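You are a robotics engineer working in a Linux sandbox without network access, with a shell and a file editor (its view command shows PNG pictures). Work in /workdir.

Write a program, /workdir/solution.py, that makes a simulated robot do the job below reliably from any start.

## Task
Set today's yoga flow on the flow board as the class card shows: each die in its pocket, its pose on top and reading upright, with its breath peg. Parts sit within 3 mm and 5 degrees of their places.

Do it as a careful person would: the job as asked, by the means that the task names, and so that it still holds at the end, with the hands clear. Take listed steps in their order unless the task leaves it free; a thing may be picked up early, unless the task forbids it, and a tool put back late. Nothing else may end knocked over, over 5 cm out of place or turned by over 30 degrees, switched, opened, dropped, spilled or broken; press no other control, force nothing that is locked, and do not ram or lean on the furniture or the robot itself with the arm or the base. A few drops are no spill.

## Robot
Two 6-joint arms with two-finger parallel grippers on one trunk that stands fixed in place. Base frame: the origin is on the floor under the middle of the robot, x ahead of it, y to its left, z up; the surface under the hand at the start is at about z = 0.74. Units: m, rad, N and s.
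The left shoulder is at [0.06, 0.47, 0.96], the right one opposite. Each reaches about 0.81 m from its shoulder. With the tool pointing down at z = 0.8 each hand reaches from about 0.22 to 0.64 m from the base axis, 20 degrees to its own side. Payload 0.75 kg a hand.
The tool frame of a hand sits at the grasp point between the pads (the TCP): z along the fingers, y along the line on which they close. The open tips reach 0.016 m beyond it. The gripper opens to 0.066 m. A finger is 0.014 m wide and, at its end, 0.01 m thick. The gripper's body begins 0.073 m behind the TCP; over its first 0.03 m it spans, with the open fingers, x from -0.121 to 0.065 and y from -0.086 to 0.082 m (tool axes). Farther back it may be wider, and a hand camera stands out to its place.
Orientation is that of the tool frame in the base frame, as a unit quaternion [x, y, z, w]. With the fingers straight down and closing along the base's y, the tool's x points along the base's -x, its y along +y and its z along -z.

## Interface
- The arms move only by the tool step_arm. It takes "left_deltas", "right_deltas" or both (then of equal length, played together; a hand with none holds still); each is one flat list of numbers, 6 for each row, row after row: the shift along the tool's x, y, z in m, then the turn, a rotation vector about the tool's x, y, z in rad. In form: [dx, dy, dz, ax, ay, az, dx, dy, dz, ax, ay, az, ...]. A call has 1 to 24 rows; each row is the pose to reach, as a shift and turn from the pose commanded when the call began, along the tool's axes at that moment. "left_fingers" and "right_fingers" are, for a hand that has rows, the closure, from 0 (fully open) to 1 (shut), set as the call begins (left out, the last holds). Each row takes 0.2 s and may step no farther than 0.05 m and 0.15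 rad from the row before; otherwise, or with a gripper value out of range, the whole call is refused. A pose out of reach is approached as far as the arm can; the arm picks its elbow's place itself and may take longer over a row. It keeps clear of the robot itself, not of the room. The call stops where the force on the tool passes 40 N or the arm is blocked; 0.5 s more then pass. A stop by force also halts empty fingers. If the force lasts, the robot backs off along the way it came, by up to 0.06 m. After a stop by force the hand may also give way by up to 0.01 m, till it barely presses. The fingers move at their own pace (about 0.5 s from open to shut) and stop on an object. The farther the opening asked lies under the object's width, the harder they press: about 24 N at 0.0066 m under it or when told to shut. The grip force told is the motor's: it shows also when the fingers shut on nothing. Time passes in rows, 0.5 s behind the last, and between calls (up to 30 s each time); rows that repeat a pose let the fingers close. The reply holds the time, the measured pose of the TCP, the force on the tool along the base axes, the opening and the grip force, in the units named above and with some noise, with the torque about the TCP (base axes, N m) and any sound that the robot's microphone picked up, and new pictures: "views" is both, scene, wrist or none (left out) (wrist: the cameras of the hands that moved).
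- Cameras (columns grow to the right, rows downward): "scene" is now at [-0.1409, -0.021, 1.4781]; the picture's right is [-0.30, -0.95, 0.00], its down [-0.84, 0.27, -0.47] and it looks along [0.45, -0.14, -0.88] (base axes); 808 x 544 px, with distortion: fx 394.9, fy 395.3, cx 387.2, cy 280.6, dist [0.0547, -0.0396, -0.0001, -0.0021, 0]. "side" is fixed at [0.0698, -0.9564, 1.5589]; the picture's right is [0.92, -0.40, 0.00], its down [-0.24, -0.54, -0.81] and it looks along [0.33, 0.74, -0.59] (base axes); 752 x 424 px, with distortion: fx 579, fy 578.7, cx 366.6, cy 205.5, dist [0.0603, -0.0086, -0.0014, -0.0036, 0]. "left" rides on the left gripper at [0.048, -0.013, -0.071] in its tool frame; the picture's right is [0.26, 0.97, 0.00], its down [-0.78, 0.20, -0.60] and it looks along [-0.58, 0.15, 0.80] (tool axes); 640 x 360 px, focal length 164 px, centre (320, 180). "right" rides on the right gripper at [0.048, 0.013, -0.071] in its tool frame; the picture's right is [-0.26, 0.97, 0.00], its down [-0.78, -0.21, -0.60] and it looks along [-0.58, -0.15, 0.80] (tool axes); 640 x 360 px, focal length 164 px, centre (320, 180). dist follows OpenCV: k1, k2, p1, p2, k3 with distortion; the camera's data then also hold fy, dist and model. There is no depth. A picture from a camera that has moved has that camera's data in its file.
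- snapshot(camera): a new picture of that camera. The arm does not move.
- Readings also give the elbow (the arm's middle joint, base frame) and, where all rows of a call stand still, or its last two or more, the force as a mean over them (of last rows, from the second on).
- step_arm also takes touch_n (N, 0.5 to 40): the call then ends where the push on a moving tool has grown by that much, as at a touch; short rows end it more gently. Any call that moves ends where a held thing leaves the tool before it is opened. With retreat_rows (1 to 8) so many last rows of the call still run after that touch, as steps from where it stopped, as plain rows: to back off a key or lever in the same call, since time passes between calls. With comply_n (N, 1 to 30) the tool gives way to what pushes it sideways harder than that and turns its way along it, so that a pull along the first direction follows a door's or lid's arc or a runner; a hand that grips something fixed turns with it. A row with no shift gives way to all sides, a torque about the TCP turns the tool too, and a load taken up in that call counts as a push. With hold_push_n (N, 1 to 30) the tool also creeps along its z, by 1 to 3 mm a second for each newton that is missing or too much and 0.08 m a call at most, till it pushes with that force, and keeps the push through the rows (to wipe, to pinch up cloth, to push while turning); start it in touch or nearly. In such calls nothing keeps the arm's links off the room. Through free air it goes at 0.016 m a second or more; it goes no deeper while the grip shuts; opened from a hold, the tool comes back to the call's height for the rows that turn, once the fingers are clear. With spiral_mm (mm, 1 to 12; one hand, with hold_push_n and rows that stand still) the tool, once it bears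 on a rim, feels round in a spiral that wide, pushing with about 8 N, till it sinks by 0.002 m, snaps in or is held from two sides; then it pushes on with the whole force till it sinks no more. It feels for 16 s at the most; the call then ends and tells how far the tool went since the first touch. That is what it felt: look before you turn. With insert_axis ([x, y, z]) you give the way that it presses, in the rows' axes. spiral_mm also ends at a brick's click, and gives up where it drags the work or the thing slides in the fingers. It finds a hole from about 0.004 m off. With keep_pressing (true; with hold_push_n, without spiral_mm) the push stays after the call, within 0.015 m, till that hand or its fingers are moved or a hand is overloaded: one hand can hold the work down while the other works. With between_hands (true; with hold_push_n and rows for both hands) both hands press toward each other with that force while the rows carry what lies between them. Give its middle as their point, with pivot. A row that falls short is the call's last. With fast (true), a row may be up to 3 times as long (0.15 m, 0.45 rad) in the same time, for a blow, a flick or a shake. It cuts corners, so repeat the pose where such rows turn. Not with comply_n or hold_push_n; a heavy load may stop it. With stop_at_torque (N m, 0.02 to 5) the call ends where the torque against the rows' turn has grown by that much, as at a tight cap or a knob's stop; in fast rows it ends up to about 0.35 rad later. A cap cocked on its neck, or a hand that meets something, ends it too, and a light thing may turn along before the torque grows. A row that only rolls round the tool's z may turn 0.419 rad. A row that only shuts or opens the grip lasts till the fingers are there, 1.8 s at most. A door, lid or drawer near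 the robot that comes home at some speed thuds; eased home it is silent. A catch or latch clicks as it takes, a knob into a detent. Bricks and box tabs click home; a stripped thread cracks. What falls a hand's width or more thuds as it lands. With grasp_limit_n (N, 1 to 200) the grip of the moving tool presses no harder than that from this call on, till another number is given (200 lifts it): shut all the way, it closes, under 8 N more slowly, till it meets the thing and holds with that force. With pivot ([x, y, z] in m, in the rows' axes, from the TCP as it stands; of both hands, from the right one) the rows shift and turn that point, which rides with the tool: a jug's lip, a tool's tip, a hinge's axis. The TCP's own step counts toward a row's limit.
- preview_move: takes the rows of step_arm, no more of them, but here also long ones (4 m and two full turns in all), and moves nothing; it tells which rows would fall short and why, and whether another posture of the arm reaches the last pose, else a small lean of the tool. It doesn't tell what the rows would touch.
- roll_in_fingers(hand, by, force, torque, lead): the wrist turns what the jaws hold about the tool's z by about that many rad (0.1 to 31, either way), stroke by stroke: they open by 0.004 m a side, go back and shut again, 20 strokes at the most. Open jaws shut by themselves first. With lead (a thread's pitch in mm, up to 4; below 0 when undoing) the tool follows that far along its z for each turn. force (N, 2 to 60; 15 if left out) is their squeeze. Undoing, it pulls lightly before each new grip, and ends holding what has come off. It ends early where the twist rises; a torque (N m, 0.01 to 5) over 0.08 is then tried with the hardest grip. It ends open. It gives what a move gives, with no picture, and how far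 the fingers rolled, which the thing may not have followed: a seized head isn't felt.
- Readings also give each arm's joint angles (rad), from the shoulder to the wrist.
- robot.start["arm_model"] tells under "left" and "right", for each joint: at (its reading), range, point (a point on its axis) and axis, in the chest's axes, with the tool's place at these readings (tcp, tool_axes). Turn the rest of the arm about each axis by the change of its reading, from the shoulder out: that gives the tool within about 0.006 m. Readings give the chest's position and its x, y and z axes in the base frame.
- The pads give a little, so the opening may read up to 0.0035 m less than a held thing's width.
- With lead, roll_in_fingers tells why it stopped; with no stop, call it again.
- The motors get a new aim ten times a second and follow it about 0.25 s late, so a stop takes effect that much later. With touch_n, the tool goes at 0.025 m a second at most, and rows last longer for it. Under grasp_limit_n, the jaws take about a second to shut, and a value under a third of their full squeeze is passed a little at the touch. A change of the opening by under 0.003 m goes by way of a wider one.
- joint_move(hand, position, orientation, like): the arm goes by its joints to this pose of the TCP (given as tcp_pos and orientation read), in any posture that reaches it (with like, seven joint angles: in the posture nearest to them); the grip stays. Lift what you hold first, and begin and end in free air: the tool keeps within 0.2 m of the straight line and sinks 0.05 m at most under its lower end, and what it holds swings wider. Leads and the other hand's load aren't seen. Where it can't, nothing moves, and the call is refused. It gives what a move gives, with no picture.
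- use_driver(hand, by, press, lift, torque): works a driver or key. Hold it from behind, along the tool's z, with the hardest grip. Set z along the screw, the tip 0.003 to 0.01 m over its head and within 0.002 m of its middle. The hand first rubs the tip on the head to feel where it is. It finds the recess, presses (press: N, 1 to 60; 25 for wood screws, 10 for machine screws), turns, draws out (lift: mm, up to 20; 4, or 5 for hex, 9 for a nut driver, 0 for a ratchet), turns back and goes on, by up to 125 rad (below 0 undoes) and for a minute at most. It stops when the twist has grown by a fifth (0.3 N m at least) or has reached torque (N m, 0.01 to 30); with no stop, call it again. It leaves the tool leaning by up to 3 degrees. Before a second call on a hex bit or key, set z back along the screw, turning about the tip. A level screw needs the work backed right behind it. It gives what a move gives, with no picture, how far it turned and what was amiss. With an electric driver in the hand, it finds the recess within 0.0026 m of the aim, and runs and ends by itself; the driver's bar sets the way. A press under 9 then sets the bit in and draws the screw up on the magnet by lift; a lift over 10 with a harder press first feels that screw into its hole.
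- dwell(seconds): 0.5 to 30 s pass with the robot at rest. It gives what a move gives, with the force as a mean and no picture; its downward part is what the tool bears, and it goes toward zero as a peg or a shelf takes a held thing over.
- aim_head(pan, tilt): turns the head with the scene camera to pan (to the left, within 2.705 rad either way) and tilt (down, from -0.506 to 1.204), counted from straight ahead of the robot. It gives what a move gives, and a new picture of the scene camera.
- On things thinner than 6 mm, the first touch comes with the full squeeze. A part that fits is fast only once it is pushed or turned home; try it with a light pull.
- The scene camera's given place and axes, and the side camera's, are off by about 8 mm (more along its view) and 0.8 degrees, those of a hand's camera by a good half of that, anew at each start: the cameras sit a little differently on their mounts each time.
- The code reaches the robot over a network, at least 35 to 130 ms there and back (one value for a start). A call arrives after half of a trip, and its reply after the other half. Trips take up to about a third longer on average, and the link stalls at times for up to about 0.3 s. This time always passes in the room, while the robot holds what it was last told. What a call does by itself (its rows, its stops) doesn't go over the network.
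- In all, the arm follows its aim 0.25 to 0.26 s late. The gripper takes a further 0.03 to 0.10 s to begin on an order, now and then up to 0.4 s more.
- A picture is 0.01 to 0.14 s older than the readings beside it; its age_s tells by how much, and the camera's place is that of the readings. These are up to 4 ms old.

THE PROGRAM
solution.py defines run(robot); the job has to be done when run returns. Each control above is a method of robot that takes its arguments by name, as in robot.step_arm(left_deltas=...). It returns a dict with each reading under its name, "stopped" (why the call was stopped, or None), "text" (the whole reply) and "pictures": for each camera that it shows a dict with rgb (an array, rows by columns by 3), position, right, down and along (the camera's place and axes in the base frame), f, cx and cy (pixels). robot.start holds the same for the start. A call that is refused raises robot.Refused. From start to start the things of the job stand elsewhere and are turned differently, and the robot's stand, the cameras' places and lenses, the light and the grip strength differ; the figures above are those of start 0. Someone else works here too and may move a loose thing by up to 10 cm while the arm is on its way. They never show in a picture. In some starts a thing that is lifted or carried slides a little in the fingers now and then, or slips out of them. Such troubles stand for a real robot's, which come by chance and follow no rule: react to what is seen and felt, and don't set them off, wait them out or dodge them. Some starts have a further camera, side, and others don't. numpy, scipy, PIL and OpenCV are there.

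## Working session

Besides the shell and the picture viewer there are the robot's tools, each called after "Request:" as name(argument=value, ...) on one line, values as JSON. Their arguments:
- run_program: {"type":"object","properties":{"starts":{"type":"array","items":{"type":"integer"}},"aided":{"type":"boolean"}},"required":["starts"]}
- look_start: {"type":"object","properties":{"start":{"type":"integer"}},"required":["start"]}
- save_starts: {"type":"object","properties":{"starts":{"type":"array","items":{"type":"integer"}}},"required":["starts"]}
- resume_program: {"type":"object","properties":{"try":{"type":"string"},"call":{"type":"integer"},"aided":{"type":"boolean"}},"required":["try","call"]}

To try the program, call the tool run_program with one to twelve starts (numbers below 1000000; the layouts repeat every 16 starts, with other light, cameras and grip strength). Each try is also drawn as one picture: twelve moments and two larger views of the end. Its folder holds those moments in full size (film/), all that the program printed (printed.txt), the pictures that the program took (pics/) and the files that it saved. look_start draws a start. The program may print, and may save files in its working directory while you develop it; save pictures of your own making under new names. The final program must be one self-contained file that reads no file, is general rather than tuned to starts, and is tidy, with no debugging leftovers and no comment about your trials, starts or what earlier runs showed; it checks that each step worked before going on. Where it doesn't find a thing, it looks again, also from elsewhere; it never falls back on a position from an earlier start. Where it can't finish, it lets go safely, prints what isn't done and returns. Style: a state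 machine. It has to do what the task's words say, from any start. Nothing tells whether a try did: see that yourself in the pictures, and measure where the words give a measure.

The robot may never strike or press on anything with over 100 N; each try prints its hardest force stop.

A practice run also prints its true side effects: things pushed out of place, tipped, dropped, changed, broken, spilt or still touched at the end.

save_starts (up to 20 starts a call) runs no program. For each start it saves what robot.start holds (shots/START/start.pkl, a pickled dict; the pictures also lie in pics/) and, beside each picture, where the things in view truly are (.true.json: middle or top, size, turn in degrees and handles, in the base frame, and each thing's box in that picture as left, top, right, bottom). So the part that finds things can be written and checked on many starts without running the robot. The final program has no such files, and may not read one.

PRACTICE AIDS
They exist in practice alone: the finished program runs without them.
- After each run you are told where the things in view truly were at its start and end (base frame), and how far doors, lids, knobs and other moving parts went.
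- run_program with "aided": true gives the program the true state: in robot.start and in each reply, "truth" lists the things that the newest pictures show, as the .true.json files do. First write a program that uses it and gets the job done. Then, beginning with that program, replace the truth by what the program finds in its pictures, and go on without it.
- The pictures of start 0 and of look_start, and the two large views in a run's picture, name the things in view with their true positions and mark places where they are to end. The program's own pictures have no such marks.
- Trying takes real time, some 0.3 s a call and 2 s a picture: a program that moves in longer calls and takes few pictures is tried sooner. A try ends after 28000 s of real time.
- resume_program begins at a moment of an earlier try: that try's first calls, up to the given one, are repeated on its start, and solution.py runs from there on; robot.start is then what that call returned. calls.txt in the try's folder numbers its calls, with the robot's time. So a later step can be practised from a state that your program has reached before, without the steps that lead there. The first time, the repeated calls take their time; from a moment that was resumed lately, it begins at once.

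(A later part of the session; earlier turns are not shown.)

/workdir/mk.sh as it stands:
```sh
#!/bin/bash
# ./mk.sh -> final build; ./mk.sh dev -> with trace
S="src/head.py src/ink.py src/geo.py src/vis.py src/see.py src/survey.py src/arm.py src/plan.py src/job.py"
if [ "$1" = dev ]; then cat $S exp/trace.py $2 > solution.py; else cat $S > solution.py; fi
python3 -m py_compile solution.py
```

Request:
run_program(starts=[64,65,66,67,68,69,70,71,72,73,74,75], aided=true)

```text
start 64: the program ran to its end; ended at 60 s after 24 calls; force stops 0; side effects: none; picture: runs/017_start64/film.png
truly, at the start (base frame, m): flow board middle [0.526, 0.035, 0.753], turned -88.0 degrees; green pose die middle [0.322, -0.107, 0.76], turned -56.0 degrees; purple pose die middle [0.3, -0.007, 0.76], turned 141.0 degrees; red pose die middle [0.372, 0.05, 0.76], turned -172.0 degrees; yellow pose die middle [0.315, 0.204, 0.76], turned 59.0 degrees; teal pose die middle [0.396, 0.185, 0.76], turned -21.0 degrees; black pose die middle [0.406, -0.091, 0.76], turned -14.0 degrees; blue breath peg middle [0.282, 0.084, 0.755], turned 177.0 degrees; orange breath peg middle [0.496, -0.278, 0.755], turned 26.0 degrees; orange breath peg middle [0.425, 0.133, 0.755], turned -14.0 degrees; blue breath peg middle [0.592, -0.233, 0.755], turned 12.0 degrees; blue breath peg middle [0.42, -0.027, 0.755], turned -143.0 degrees; orange breath peg middle [0.298, -0.294, 0.755], turned 177.0 degrees; peg holder middle [0.345, -0.2, 0.75], turned -90.0 degrees; white petal middle [0.379, 0.439, 0.784], turned -90.0 degrees; white petal middle [0.464, 0.467, 0.784], turned -90.0 degrees
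truly, at the end (base frame, m): flow board middle [0.526, 0.035, 0.753], turned -88.0 degrees; green pose die middle [0.322, -0.107, 0.76], turned -56.0 degrees; purple pose die middle [0.3, -0.007, 0.76], turned 141.0 degrees; red pose die middle [0.372, 0.05, 0.76], turned -172.0 degrees; yellow pose die middle [0.315, 0.204, 0.76], turned 59.0 degrees; teal pose die middle [0.396, 0.185, 0.76], turned -21.0 degrees; black pose die middle [0.406, -0.091, 0.76], turned -14.0 degrees; blue breath peg middle [0.282, 0.084, 0.755], turned 177.0 degrees; orange breath peg middle [0.496, -0.278, 0.755], turned 26.0 degrees; orange breath peg middle [0.425, 0.133, 0.755], turned -14.0 degrees; blue breath peg middle [0.592, -0.233, 0.755], turned 12.0 degrees; blue breath peg middle [0.42, -0.027, 0.755], turned -143.0 degrees; orange breath peg middle [0.298, -0.294, 0.755], turned 177.0 degrees; peg holder middle [0.345, -0.2, 0.75], turned -90.0 degrees; class card middle [0.758, -0.08, 0.873], turned -80.0 degrees; white petal middle [0.379, 0.551, 0.784], turned -90.0 degrees
Not done: pocket 1, pocket 2, pocket 3, pocket 4, pocket 5, pocket 6, hole 1, hole 2, hole 3, hole 4, hole 5, hole 6
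calls 24 t 59.9 real 86 cpu 15

start 65: the program ran to its end; ended at 60 s after 23 calls; force stops 0; side effects: none; picture: runs/017_start65/film.png
truly, at the start (base frame, m): flow board middle [0.585, 0.192, 0.753], turned -84.0 degrees; green pose die middle [0.389, 0.059, 0.76], turned -87.0 degrees; purple pose die middle [0.356, 0.176, 0.76], turned -154.0 degrees; red pose die middle [0.434, 0.147, 0.76], turned -158.0 degrees; yellow pose die middle [0.425, 0.366, 0.76], turned 151.0 degrees; teal pose die middle [0.402, 0.253, 0.76], turned -5.0 degrees; black pose die middle [0.447, 0.08, 0.76], turned 0.0 degrees; blue breath peg middle [0.305, 0.011, 0.755], turned -102.0 degrees; orange breath peg middle [0.384, -0.119, 0.755], turned 39.0 degrees; orange breath peg middle [0.633, -0.098, 0.755], turned 64.0 degrees; blue breath peg middle [0.544, -0.131, 0.755], turned 96.0 degrees; blue breath peg middle [0.45, 0.029, 0.755], turned -23.0 degrees; orange breath peg middle [0.336, 0.07, 0.755], turned -110.0 degrees; peg holder middle [0.395, -0.05, 0.75], turned -90.0 degrees; white petal middle [0.43, 0.589, 0.784], turned -90.0 degrees
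truly, at the end (base frame, m): flow board middle [0.585, 0.192, 0.753], turned -84.0 degrees; green pose die middle [0.389, 0.059, 0.76], turned -87.0 degrees; purple pose die middle [0.356, 0.176, 0.76], turned -154.0 degrees; red pose die middle [0.434, 0.147, 0.76], turned -158.0 degrees; yellow pose die middle [0.425, 0.366, 0.76], turned 151.0 degrees; teal pose die middle [0.402, 0.253, 0.76], turned -5.0 degrees; black pose die middle [0.447, 0.08, 0.76], turned 0.0 degrees; blue breath peg middle [0.305, 0.011, 0.755], turned -102.0 degrees; orange breath peg middle [0.384, -0.119, 0.755], turned 39.0 degrees; orange breath peg middle [0.633, -0.098, 0.755], turned 64.0 degrees; blue breath peg middle [0.544, -0.131, 0.755], turned 96.0 degrees; blue breath peg middle [0.45, 0.029, 0.755], turned -23.0 degrees; orange breath peg middle [0.336, 0.07, 0.755], turned -110.0 degrees; peg holder middle [0.395, -0.05, 0.75], turned -90.0 degrees; white petal middle [0.43, 0.589, 0.784], turned -90.0 degrees; white petal middle [0.43, 0.645, 0.784], turned -90.0 degrees
Not done: pocket 1, pocket 2, pocket 3, pocket 4, pocket 5, pocket 6, hole 1, hole 2, hole 3, hole 4, hole 5, hole 6
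calls 23 t 60.0 real 99 cpu 17

start 66: the program ran to its end; ended at 61 s after 24 calls; force stops 0; side effects: none; picture: runs/017_start66/film.png
truly, at the start (base frame, m): flow board middle [0.578, 0.035, 0.753], turned -88.0 degrees; green pose die middle [0.364, -0.008, 0.76], turned -67.0 degrees; purple pose die middle [0.341, 0.268, 0.76], turned -160.0 degrees; red pose die middle [0.385, 0.063, 0.76], turned -155.0 degrees; yellow pose die middle [0.461, 0.266, 0.76], turned -68.0 degrees; teal pose die middle [0.321, 0.185, 0.76], turned -18.0 degrees; black pose die middle [0.436, -0.028, 0.76], turned 0.0 degrees; blue breath peg middle [0.523, -0.22, 0.755], turned -67.0 degrees; orange breath peg middle [0.46, -0.217, 0.755], turned 128.0 degrees; orange breath peg middle [0.312, 0.13, 0.755], turned -125.0 degrees; blue breath peg middle [0.42, -0.081, 0.755], turned -9.0 degrees; blue breath peg middle [0.469, 0.13, 0.755], turned -69.0 degrees; orange breath peg middle [0.349, -0.225, 0.755], turned 7.0 degrees; peg holder middle [0.395, -0.15, 0.75], turned -90.0 degrees; white petal middle [0.429, 0.489, 0.784], turned -90.0 degrees; white petal middle [0.514, 0.517, 0.784], turned -90.0 degrees
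truly, at the end (base frame, m): flow board middle [0.578, 0.035, 0.753], turned -88.0 degrees; green pose die middle [0.364, -0.008, 0.76], turned -67.0 degrees; purple pose die middle [0.341, 0.268, 0.76], turned -160.0 degrees; red pose die middle [0.385, 0.063, 0.76], turned -155.0 degrees; yellow pose die middle [0.461, 0.266, 0.76], turned -68.0 degrees; teal pose die middle [0.321, 0.185, 0.76], turned -18.0 degrees; black pose die middle [0.436, -0.028, 0.76], turned 0.0 degrees; blue breath peg middle [0.523, -0.22, 0.755], turned -67.0 degrees; orange breath peg middle [0.46, -0.217, 0.755], turned 128.0 degrees; orange breath peg middle [0.312, 0.13, 0.755], turned -125.0 degrees; blue breath peg middle [0.42, -0.081, 0.755], turned -9.0 degrees; blue breath peg middle [0.469, 0.13, 0.755], turned -69.0 degrees; orange breath peg middle [0.349, -0.225, 0.755], turned 7.0 degrees; peg holder middle [0.395, -0.15, 0.75], turned -90.0 degrees; white petal middle [0.429, 0.545, 0.784], turned -90.0 degrees; white petal middle [0.429, 0.489, 0.784], turned -90.0 degrees
Not done: pocket 1, pocket 2, pocket 3, pocket 4, pocket 5, pocket 6, hole 1, hole 2, hole 3, hole 4, hole 5, hole 6
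calls 24 t 60.5 real 104 cpu 17

start 67: the program ran to its end; ended at 61 s after 24 calls; force stops 0; side effects: none; picture: runs/017_start67/film.png
truly, at the start (base frame, m): flow board middle [0.581, 0.088, 0.753], turned -92.0 degrees; green pose die middle [0.376, 0.001, 0.76], turned -119.0 degrees; purple pose die middle [0.426, 0.274, 0.76], turned -83.0 degrees; red pose die middle [0.468, 0.138, 0.76], turned 179.0 degrees; yellow pose die middle [0.39, 0.349, 0.76], turned -14.0 degrees; teal pose die middle [0.331, 0.195, 0.76], turned 8.0 degrees; black pose die middle [0.388, 0.08, 0.76], turned 29.0 degrees; blue breath peg middle [0.374, -0.182, 0.755], turned -31.0 degrees; orange breath peg middle [0.296, 0.245, 0.755], turned -164.0 degrees; orange breath peg middle [0.319, -0.001, 0.755], turned -118.0 degrees; blue breath peg middle [0.364, 0.138, 0.755], turned -114.0 degrees; blue breath peg middle [0.317, 0.14, 0.755], turned -165.0 degrees; orange breath peg middle [0.543, -0.183, 0.755], turned -160.0 degrees; peg holder middle [0.395, -0.1, 0.75], turned -90.0 degrees
truly, at the end (base frame, m): flow board middle [0.581, 0.088, 0.753], turned -92.0 degrees; green pose die middle [0.376, 0.001, 0.76], turned -119.0 degrees; purple pose die middle [0.426, 0.274, 0.76], turned -83.0 degrees; red pose die middle [0.468, 0.138, 0.76], turned 179.0 degrees; yellow pose die middle [0.39, 0.349, 0.76], turned -14.0 degrees; teal pose die middle [0.331, 0.195, 0.76], turned 8.0 degrees; black pose die middle [0.388, 0.08, 0.76], turned 29.0 degrees; blue breath peg middle [0.374, -0.182, 0.755], turned -31.0 degrees; orange breath peg middle [0.296, 0.245, 0.755], turned -164.0 degrees; orange breath peg middle [0.319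, -0.001, 0.755], turned -118.0 degrees; blue breath peg middle [0.364, 0.138, 0.755], turned -114.0 degrees; blue breath peg middle [0.317, 0.14, 0.755], turned -165.0 degrees; orange breath peg middle [0.543, -0.183, 0.755], turned -160.0 degrees; peg holder middle [0.395, -0.1, 0.75], turned -90.0 degrees; white petal middle [0.43, 0.539, 0.784], turned -90.0 degrees; white petal middle [0.43, 0.595, 0.784], turned -90.0 degrees
Not done: pocket 1, pocket 2, pocket 3, pocket 4, pocket 5, pocket 6, hole 1, hole 2, hole 3, hole 4, hole 5, hole 6
calls 24 t 60.5 real 97 cpu 17

start 68: the program ran to its end; ended at 58 s after 23 calls; force stops 0; side effects: none; picture: runs/017_start68/film.png
truly, at the start (base frame, m): flow board middle [0.614, 0.211, 0.753], turned 93.0 degrees; green pose die middle [0.378, 0.05, 0.76], turned -58.0 degrees; purple pose die middle [0.36, 0.361, 0.76], turned -171.0 degrees; red pose die middle [0.434, 0.194, 0.76], turned 169.0 degrees; yellow pose die middle [0.45, 0.281, 0.76], turned 47.0 degrees; teal pose die middle [0.464, 0.359, 0.76], turned 9.0 degrees; black pose die middle [0.489, 0.038, 0.76], turned 0.0 degrees; blue breath peg middle [0.499, -0.087, 0.755], turned -171.0 degrees; orange breath peg middle [0.333, -0.121, 0.755], turned -180.0 degrees; orange breath peg middle [0.311, 0.004, 0.755], turned 76.0 degrees; blue breath peg middle [0.496, -0.131, 0.755], turned -50.0 degrees; blue breath peg middle [0.562, -0.077, 0.755], turned -72.0 degrees; orange breath peg middle [0.493, 0.205, 0.755], turned -7.0 degrees; peg holder middle [0.395, -0.05, 0.75], turned -90.0 degrees
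truly, at the end (base frame, m): flow board middle [0.614, 0.211, 0.753], turned 93.0 degrees; green pose die middle [0.378, 0.05, 0.76], turned -58.0 degrees; purple pose die middle [0.36, 0.361, 0.76], turned -171.0 degrees; red pose die middle [0.434, 0.194, 0.76], turned 169.0 degrees; yellow pose die middle [0.45, 0.281, 0.76], turned 47.0 degrees; teal pose die middle [0.464, 0.359, 0.76], turned 9.0 degrees; black pose die middle [0.531, -0.034, 0.76], turned 121.0 degrees; blue breath peg middle [0.499, -0.087, 0.755], turned -171.0 degrees; orange breath peg middle [0.333, -0.121, 0.755], turned -180.0 degrees; orange breath peg middle [0.311, 0.004, 0.755], turned 76.0 degrees; blue breath peg middle [0.496, -0.131, 0.755], turned -50.0 degrees; blue breath peg middle [0.562, -0.077, 0.755], turned -72.0 degrees; orange breath peg middle [0.493, 0.205, 0.755], turned -7.0 degrees; peg holder middle [0.395, -0.05, 0.75], turned -90.0 degrees; white petal middle [0.429, 0.589, 0.784], turned -90.0 degrees; white petal middle [0.429, 0.645, 0.784], turned -90.0 degrees
Not done: pocket 1, pocket 2, pocket 3, pocket 4, pocket 5, pocket 6, hole 1, hole 2, hole 3, hole 4, hole 5, hole 6
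calls 23 t 57.4 real 83 cpu 13

start 69: the program ran to its end; ended at 62 s after 25 calls; force stops 0; side effects: none; picture: runs/017_start69/film.png
truly, at the start (base frame, m): flow board middle [0.538, -0.067, 0.753], turned 98.0 degrees; green pose die middle [0.326, -0.091, 0.76], turned -85.0 degrees; purple pose die middle [0.472, 0.225, 0.76], turned -72.0 degrees; red pose die middle [0.377, 0.091, 0.76], turned 166.0 degrees; yellow pose die middle [0.397, 0.183, 0.76], turned 67.0 degrees; teal pose die middle [0.284, 0.156, 0.76], turned 14.0 degrees; black pose die middle [0.37, -0.028, 0.76], turned 0.0 degrees; blue breath peg middle [0.295, 0.087, 0.755], turned 11.0 degrees; orange breath peg middle [0.34, -0.295, 0.755], turned 1.0 degrees; orange breath peg middle [0.41, -0.107, 0.755], turned -45.0 degrees; blue breath peg middle [0.264, -0.088, 0.755], turned 17.0 degrees; blue breath peg middle [0.302, -0.279, 0.755], turned 41.0 degrees; orange breath peg middle [0.301, -0.042, 0.755], turned -174.0 degrees; peg holder middle [0.345, -0.2, 0.75], turned -90.0 degrees
truly, at the end (base frame, m): flow board middle [0.538, -0.067, 0.753], turned 98.0 degrees; green pose die middle [0.326, -0.091, 0.76], turned -85.0 degrees; purple pose die middle [0.472, 0.225, 0.76], turned -72.0 degrees; red pose die middle [0.377, 0.091, 0.76], turned 166.0 degrees; yellow pose die middle [0.397, 0.183, 0.76], turned 67.0 degrees; teal pose die middle [0.284, 0.156, 0.76], turned 14.0 degrees; black pose die middle [0.37, -0.028, 0.76], turned 0.0 degrees; blue breath peg middle [0.295, 0.087, 0.755], turned 11.0 degrees; orange breath peg middle [0.34, -0.295, 0.755], turned 1.0 degrees; orange breath peg middle [0.41, -0.107, 0.755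], turned -45.0 degrees; blue breath peg middle [0.264, -0.088, 0.755], turned 17.0 degrees; blue breath peg middle [0.302, -0.279, 0.755], turned 41.0 degrees; orange breath peg middle [0.301, -0.042, 0.755], turned -174.0 degrees; peg holder middle [0.345, -0.2, 0.75], turned -90.0 degrees; white petal middle [0.38, 0.551, 0.784], turned -90.0 degrees; white petal middle [0.38, 0.607, 0.784], turned -90.0 degrees
Not done: pocket 1, pocket 2, pocket 3, pocket 4, pocket 5, pocket 6, hole 1, hole 2, hole 3, hole 4, hole 5, hole 6
calls 25 t 61.7 real 80 cpu 14

start 70: the program ran to its end; ended at 59 s after 23 calls; force stops 0; side effects: none; picture: runs/017_start70/film.png
truly, at the start (base frame, m): flow board middle [0.529, 0.206, 0.753], turned -86.0 degrees; green pose die middle [0.34, 0.009, 0.76], turned -89.0 degrees; purple pose die middle [0.365, 0.369, 0.76], turned 170.0 degrees; red pose die middle [0.402, 0.113, 0.76], turned -167.0 degrees; yellow pose die middle [0.279, 0.304, 0.76], turned -161.0 degrees; teal pose die middle [0.287, 0.184, 0.76], turned -7.0 degrees; black pose die middle [0.4, 0.049, 0.76], turned 7.0 degrees; blue breath peg middle [0.342, 0.06, 0.755], turned 151.0 degrees; orange breath peg middle [0.302, 0.125, 0.755], turned 41.0 degrees; orange breath peg middle [0.394, -0.158, 0.749], turned -35.0 degrees; blue breath peg middle [0.372, 0.168, 0.755], turned -177.0 degrees; blue breath peg middle [0.289, 0.032, 0.755], turned -168.0 degrees; orange breath peg middle [0.445, -0.044, 0.755], turned -116.0 degrees; peg holder middle [0.459, -0.134, 0.75], turned -124.0 degrees; white petal middle [0.379, 0.539, 0.784], turned -90.0 degrees; white petal middle [0.464, 0.567, 0.784], turned -90.0 degrees
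truly, at the end (base frame, m): flow board middle [0.529, 0.206, 0.753], turned -86.0 degrees; green pose die middle [0.34, 0.009, 0.76], turned -89.0 degrees; purple pose die middle [0.365, 0.369, 0.76], turned 170.0 degrees; red pose die middle [0.402, 0.113, 0.76], turned -167.0 degrees; yellow pose die middle [0.279, 0.304, 0.76], turned -161.0 degrees; teal pose die middle [0.287, 0.184, 0.76], turned -7.0 degrees; black pose die middle [0.4, 0.049, 0.76], turned 7.0 degrees; blue breath peg middle [0.342, 0.06, 0.755], turned 151.0 degrees; orange breath peg middle [0.302, 0.125, 0.755], turned 41.0 degrees; orange breath peg middle [0.394, -0.158, 0.749], turned -35.0 degrees; blue breath peg middle [0.372, 0.168, 0.755], turned -177.0 degrees; blue breath peg middle [0.289, 0.032, 0.755], turned -168.0 degrees; orange breath peg middle [0.445, -0.044, 0.755], turned -116.0 degrees; peg holder middle [0.459, -0.134, 0.75], turned -124.0 degrees; white petal middle [0.379, 0.539, 0.784], turned -90.0 degrees; white petal middle [0.379, 0.595, 0.784], turned -90.0 degrees
Not done: pocket 1, pocket 2, pocket 3, pocket 4, pocket 5, pocket 6, hole 1, hole 2, hole 3, hole 4, hole 5, hole 6
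calls 23 t 58.6 real 79 cpu 13

start 71: the program ran to its end; ended at 59 s after 24 calls; force stops 0; side effects: none; picture: runs/017_start71/film.png
truly, at the start (base frame, m): flow board middle [0.549, 0.079, 0.753], turned -95.0 degrees; green pose die middle [0.314, 0.002, 0.76], turned -101.0 degrees; purple pose die middle [0.394, 0.262, 0.76], turned 94.0 degrees; red pose die middle [0.361, 0.128, 0.76], turned 176.0 degrees; yellow pose die middle [0.303, 0.376, 0.76], turned 49.0 degrees; teal pose die middle [0.303, 0.22, 0.76], turned -25.0 degrees; black pose die middle [0.422, 0.098, 0.76], turned 21.0 degrees; blue breath peg middle [0.438, -0.125, 0.755], turned -7.0 degrees; orange breath peg middle [0.383, -0.158, 0.749], turned -180.0 degrees; orange breath peg middle [0.415, 0.045, 0.755], turned 174.0 degrees; blue breath peg middle [0.269, -0.175, 0.755], turned 58.0 degrees; blue breath peg middle [0.308, -0.169, 0.755], turned -165.0 degrees; orange breath peg middle [0.255, -0.127, 0.755], turned -131.0 degrees; peg holder middle [0.345, -0.1, 0.75], turned -90.0 degrees; white petal middle [0.38, 0.539, 0.784], turned -90.0 degrees; class card middle [0.774, 0.183, 0.873], turned -91.0 degrees
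truly, at the end (base frame, m): flow board middle [0.549, 0.079, 0.753], turned -95.0 degrees; green pose die middle [0.314, 0.002, 0.76], turned -101.0 degrees; purple pose die middle [0.394, 0.262, 0.76], turned 94.0 degrees; red pose die middle [0.361, 0.128, 0.76], turned 176.0 degrees; yellow pose die middle [0.303, 0.376, 0.76], turned 49.0 degrees; teal pose die middle [0.303, 0.22, 0.76], turned -25.0 degrees; black pose die middle [0.422, 0.098, 0.76], turned 21.0 degrees; blue breath peg middle [0.438, -0.125, 0.755], turned -7.0 degrees; orange breath peg middle [0.383, -0.158, 0.749], turned -180.0 degrees; orange breath peg middle [0.415, 0.045, 0.755], turned 174.0 degrees; blue breath peg middle [0.269, -0.175, 0.755], turned 58.0 degrees; blue breath peg middle [0.308, -0.169, 0.755], turned -165.0 degrees; orange breath peg middle [0.255, -0.127, 0.755], turned -131.0 degrees; peg holder middle [0.345, -0.1, 0.75], turned -90.0 degrees; white petal middle [0.38, 0.539, 0.784], turned -90.0 degrees; white petal middle [0.38, 0.595, 0.784], turned -90.0 degrees
Not done: pocket 1, pocket 2, pocket 3, pocket 4, pocket 5, pocket 6, hole 1, hole 2, hole 3, hole 4, hole 5, hole 6
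calls 24 t 58.9 real 89 cpu 14

start 72: the program ran to its end; ended at 60 s after 23 calls; force stops 0; side effects: none; picture: runs/017_start72/film.png
truly, at the start (base frame, m): flow board middle [0.567, 0.135, 0.753], turned -95.0 degrees; green pose die middle [0.316, -0.001, 0.76], turned -101.0 degrees; purple pose die middle [0.421, 0.354, 0.76], turned -40.0 degrees; red pose die middle [0.389, 0.105, 0.76], turned 178.0 degrees; yellow pose die middle [0.392, 0.253, 0.76], turned 57.0 degrees; teal pose die middle [0.321, 0.199, 0.76], turned -41.0 degrees; black pose die middle [0.397, 0.037, 0.76], turned 36.0 degrees; blue breath peg middle [0.363, -0.197, 0.755], turned 150.0 degrees; orange breath peg middle [0.315, -0.175, 0.755], turned -3.0 degrees; orange breath peg middle [0.265, 0.021, 0.755], turned -164.0 degrees; blue breath peg middle [0.296, 0.097, 0.755], turned 151.0 degrees; blue breath peg middle [0.337, 0.069, 0.755], turned 38.0 degrees; orange breath peg middle [0.455, -0.099, 0.755], turned -30.0 degrees; peg holder middle [0.345, -0.1, 0.75], turned -90.0 degrees
truly, at the end (base frame, m): flow board middle [0.567, 0.135, 0.753], turned -95.0 degrees; green pose die middle [0.316, -0.001, 0.76], turned -101.0 degrees; purple pose die middle [0.421, 0.354, 0.76], turned -40.0 degrees; red pose die middle [0.389, 0.105, 0.76], turned 178.0 degrees; yellow pose die middle [0.392, 0.253, 0.76], turned 57.0 degrees; teal pose die middle [0.321, 0.199, 0.76], turned -41.0 degrees; black pose die middle [0.397, 0.037, 0.76], turned 36.0 degrees; blue breath peg middle [0.363, -0.197, 0.755], turned 150.0 degrees; orange breath peg middle [0.315, -0.175, 0.755], turned -3.0 degrees; orange breath peg middle [0.265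, 0.021, 0.755], turned -164.0 degrees; blue breath peg middle [0.296, 0.097, 0.755], turned 151.0 degrees; blue breath peg middle [0.337, 0.069, 0.755], turned 38.0 degrees; orange breath peg middle [0.455, -0.099, 0.755], turned -30.0 degrees; peg holder middle [0.345, -0.1, 0.75], turned -90.0 degrees; white petal middle [0.379, 0.539, 0.784], turned -90.0 degrees; white petal middle [0.379, 0.595, 0.784], turned -90.0 degrees
Not done: pocket 1, pocket 2, pocket 3, pocket 4, pocket 5, pocket 6, hole 1, hole 2, hole 3, hole 4, hole 5, hole 6
calls 23 t 60.0 real 81 cpu 14

start 73: the program ran to its end; ended at 58 s after 23 calls; force stops 0; side effects: none; picture: runs/017_start73/film.png
truly, at the start (base frame, m): flow board middle [0.575, 0.17, 0.753], turned -96.0 degrees; green pose die middle [0.34, 0.07, 0.76], turned -84.0 degrees; purple pose die middle [0.322, 0.429, 0.76], turned -71.0 degrees; red pose die middle [0.42, 0.17, 0.76], turned -157.0 degrees; yellow pose die middle [0.328, 0.166, 0.76], turned -47.0 degrees; teal pose die middle [0.338, 0.298, 0.76], turned 22.0 degrees; black pose die middle [0.417, 0.064, 0.76], turned -20.0 degrees; blue breath peg middle [0.298, -0.092, 0.755], turned 98.0 degrees; orange breath peg middle [0.354, 0.02, 0.755], turned 134.0 degrees; orange breath peg middle [0.482, -0.128, 0.755], turned -139.0 degrees; blue breath peg middle [0.384, -0.148, 0.755], turned -159.0 degrees; blue breath peg middle [0.367, -0.125, 0.749], turned 0.0 degrees; orange breath peg middle [0.297, 0.017, 0.755], turned -29.0 degrees; peg holder middle [0.395, -0.05, 0.75], turned -90.0 degrees
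truly, at the end (base frame, m): flow board middle [0.575, 0.17, 0.753], turned -96.0 degrees; green pose die middle [0.34, 0.07, 0.76], turned -84.0 degrees; purple pose die middle [0.322, 0.429, 0.76], turned -71.0 degrees; red pose die middle [0.42, 0.17, 0.76], turned -157.0 degrees; yellow pose die middle [0.328, 0.166, 0.76], turned -47.0 degrees; teal pose die middle [0.338, 0.298, 0.76], turned 22.0 degrees; black pose die middle [0.417, 0.064, 0.76], turned -20.0 degrees; blue breath peg middle [0.298, -0.092, 0.755], turned 98.0 degrees; orange breath peg middle [0.354, 0.02, 0.755], turned 134.0 degrees; orange breath peg middle [0.482, -0.128, 0.755], turned -139.0 degrees; blue breath peg middle [0.384, -0.148, 0.755], turned -159.0 degrees; blue breath peg middle [0.367, -0.125, 0.749], turned 0.0 degrees; orange breath peg middle [0.297, 0.017, 0.755], turned -29.0 degrees; peg holder middle [0.395, -0.05, 0.75], turned -90.0 degrees; white petal middle [0.429, 0.589, 0.784], turned -90.0 degrees; white petal middle [0.429, 0.645, 0.784], turned -90.0 degrees
Not done: pocket 1, pocket 2, pocket 3, pocket 4, pocket 5, pocket 6, hole 1, hole 2, hole 3, hole 4, hole 5, hole 6
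calls 23 t 58.3 real 86 cpu 14

start 74: the program ran to its end; ended at 61 s after 24 calls; force stops 0; side effects: none; picture: runs/017_start74/film.png
truly, at the start (base frame, m): flow board middle [0.586, 0.095, 0.753], turned -95.0 degrees; green pose die middle [0.369, -0.015, 0.76], turned -95.0 degrees; purple pose die middle [0.32, 0.076, 0.76], turned 11.0 degrees; red pose die middle [0.397, 0.062, 0.76], turned -148.0 degrees; yellow pose die middle [0.391, 0.295, 0.76], turned -74.0 degrees; teal pose die middle [0.333, 0.187, 0.76], turned -29.0 degrees; black pose die middle [0.433, -0.013, 0.76], turned -25.0 degrees; blue breath peg middle [0.465, -0.236, 0.755], turned 170.0 degrees; orange breath peg middle [0.434, 0.154, 0.755], turned -21.0 degrees; orange breath peg middle [0.356, -0.19, 0.749], turned -180.0 degrees; blue breath peg middle [0.451, 0.053, 0.755], turned -167.0 degrees; blue breath peg middle [0.316, -0.067, 0.755], turned 16.0 degrees; orange breath peg middle [0.381, 0.133, 0.755], turned 19.0 degrees; peg holder middle [0.409, -0.119, 0.75], turned -90.0 degrees; white petal middle [0.43, 0.489, 0.784], turned -90.0 degrees; white petal middle [0.43, 0.545, 0.784], turned -90.0 degrees
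truly, at the end (base frame, m): flow board middle [0.586, 0.095, 0.753], turned -95.0 degrees; green pose die middle [0.369, -0.015, 0.76], turned -95.0 degrees; purple pose die middle [0.32, 0.076, 0.76], turned 11.0 degrees; red pose die middle [0.397, 0.062, 0.76], turned -148.0 degrees; yellow pose die middle [0.391, 0.295, 0.76], turned -74.0 degrees; teal pose die middle [0.333, 0.187, 0.76], turned -29.0 degrees; black pose die middle [0.433, -0.013, 0.76], turned -25.0 degrees; blue breath peg middle [0.465, -0.236, 0.755], turned 170.0 degrees; orange breath peg middle [0.434, 0.154, 0.755], turned -21.0 degrees; orange breath peg middle [0.356, -0.19, 0.749], turned -180.0 degrees; blue breath peg middle [0.451, 0.053, 0.755], turned -167.0 degrees; blue breath peg middle [0.316, -0.067, 0.755], turned 16.0 degrees; orange breath peg middle [0.381, 0.133, 0.755], turned 19.0 degrees; peg holder middle [0.409, -0.119, 0.75], turned -90.0 degrees; white petal middle [0.43, 0.545, 0.784], turned -90.0 degrees; white petal middle [0.43, 0.601, 0.784], turned -90.0 degrees
Not done: pocket 1, pocket 2, pocket 3, pocket 4, pocket 5, pocket 6, hole 1, hole 2, hole 3, hole 4, hole 5, hole 6
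calls 24 t 61.0 real 102 cpu 17

start 75: the program ran to its end; ended at 60 s after 24 calls; force stops 0; side effects: none; picture: runs/017_start75/film.png
truly, at the start (base frame, m): flow board middle [0.582, 0.132, 0.753], turned -95.0 degrees; green pose die middle [0.381, 0.095, 0.76], turned -73.0 degrees; purple pose die middle [0.457, 0.321, 0.76], turned 178.0 degrees; red pose die middle [0.398, 0.175, 0.76], turned -170.0 degrees; yellow pose die middle [0.355, 0.356, 0.76], turned 144.0 degrees; teal pose die middle [0.403, 0.25, 0.76], turned -36.0 degrees; black pose die middle [0.463, 0.076, 0.76], turned 3.0 degrees; blue breath peg middle [0.399, 0.023, 0.755], turned 82.0 degrees; orange breath peg middle [0.338, 0.297, 0.755], turned -100.0 degrees; orange breath peg middle [0.343, 0.021, 0.755], turned 116.0 degrees; blue breath peg middle [0.543, -0.125, 0.755], turned -10.0 degrees; blue breath peg middle [0.451, 0.025, 0.755], turned 171.0 degrees; orange breath peg middle [0.322, 0.123, 0.755], turned -157.0 degrees; peg holder middle [0.395, -0.05, 0.75], turned -90.0 degrees; white petal middle [0.43, 0.589, 0.784], turned -90.0 degrees; white petal middle [0.43, 0.645, 0.784], turned -90.0 degrees
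truly, at the end (base frame, m): flow board middle [0.582, 0.132, 0.753], turned -95.0 degrees; green pose die middle [0.381, 0.095, 0.76], turned -73.0 degrees; purple pose die middle [0.457, 0.321, 0.76], turned 178.0 degrees; red pose die middle [0.398, 0.175, 0.76], turned -170.0 degrees; yellow pose die middle [0.355, 0.356, 0.76], turned 144.0 degrees; teal pose die middle [0.403, 0.25, 0.76], turned -36.0 degrees; black pose die middle [0.463, 0.076, 0.76], turned 3.0 degrees; blue breath peg middle [0.399, 0.023, 0.755], turned 82.0 degrees; orange breath peg middle [0.338, 0.297, 0.755], turned -100.0 degrees; orange breath peg middle [0.343, 0.021, 0.755], turned 116.0 degrees; blue breath peg middle [0.543, -0.125, 0.755], turned -10.0 degrees; blue breath peg middle [0.451, 0.025, 0.755], turned 171.0 degrees; orange breath peg middle [0.322, 0.123, 0.755], turned -157.0 degrees; peg holder middle [0.395, -0.05, 0.75], turned -90.0 degrees; white petal middle [0.43, 0.589, 0.784], turned -90.0 degrees; white petal middle [0.43, 0.645, 0.784], turned -90.0 degrees
Not done: pocket 1, pocket 2, pocket 3, pocket 4, pocket 5, pocket 6, hole 1, hole 2, hole 3, hole 4, hole 5, hole 6
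calls 24 t 60.1 real 79 cpu 14
```

```bash
cd /workdir && for r in runs/017_*; do echo $r; grep -c 'cal ' $r/trace.txt; grep '^survey' $r/trace.txt | cut -c1-150; done | paste - - - ; python3 t68.py '017_*' 1
```

```text
runs/017_start64	8	survey #4 t=7 ->CALIBRATE gre pur red yel tea bla blu blu blu ora ora ora board [ 539.6   17.8] -88.5 spots 9
runs/017_start65	8	survey #4 t=8 ->CALIBRATE gre pur red yel tea bla blu blu blu ora ora ora board [ 581.3  204. ] -84.2 spots 6
runs/017_start66	8	survey #4 t=8 ->CALIBRATE gre pur red yel tea bla blu blu blu ora ora ora board [ 566.9   53.4] -87.3 spots 9
runs/017_start67	8	survey #4 t=8 ->CALIBRATE gre pur red yel tea bla blu blu blu ora ora ora board [ 550.6   82.2] -93.1 spots 9
runs/017_start68	8	survey #4 t=8 ->CALIBRATE gre pur red yel tea bla blu blu blu ora ora ora board [ 622.3  213.4] 92.2 spots 6
runs/017_start69	8	survey #4 t=8 ->CALIBRATE gre pur red yel tea bla blu blu blu ora ora ora board [536.2 -79.3] 98.1 spots 9
runs/017_start70	8	survey #4 t=8 ->CALIBRATE gre pur red yel tea bla blu blu blu ora ora ora_ board [ 515.7  200.4] -86.4 spots 6
runs/017_start71	8	survey #4 t=8 ->CALIBRATE gre pur red yel tea bla blu blu blu ora ora ora_ board [ 539.9   78.1] -95.4 spots 9
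runs/017_start72	8	survey #4 t=8 ->CALIBRATE gre pur red yel tea bla blu blu blu ora ora ora board [ 576.7  147.5] -94.8 spots 9
runs/017_start73	8	survey #4 t=8 ->CALIBRATE gre pur red yel tea bla blu blu blu_ ora ora ora board [ 588.4  175.5] -95.9 spots 6
runs/017_start74	8	survey #4 t=8 ->CALIBRATE gre pur red yel tea bla blu blu blu ora ora ora_ board [ 597.4   96.4] -94.9 spots 8
runs/017_start75	8	survey #4 t=8 ->CALIBRATE gre pur red yel tea bla blu blu blu ora ora ora board [ 596.4  117.5] -95.7 spots 7
017_start64 1:
017_start65 1:
017_start66 1:
017_start67 1:
017_start68 1:
017_start69 1:
017_start70 1:
017_start71 1:
017_start72 1:
017_start73 1:
017_start74 1:
017_start75 1:
```

```bash
cd /workdir && cp -r src src_017 && ./mk.sh dev
```

```text
(no output)
```

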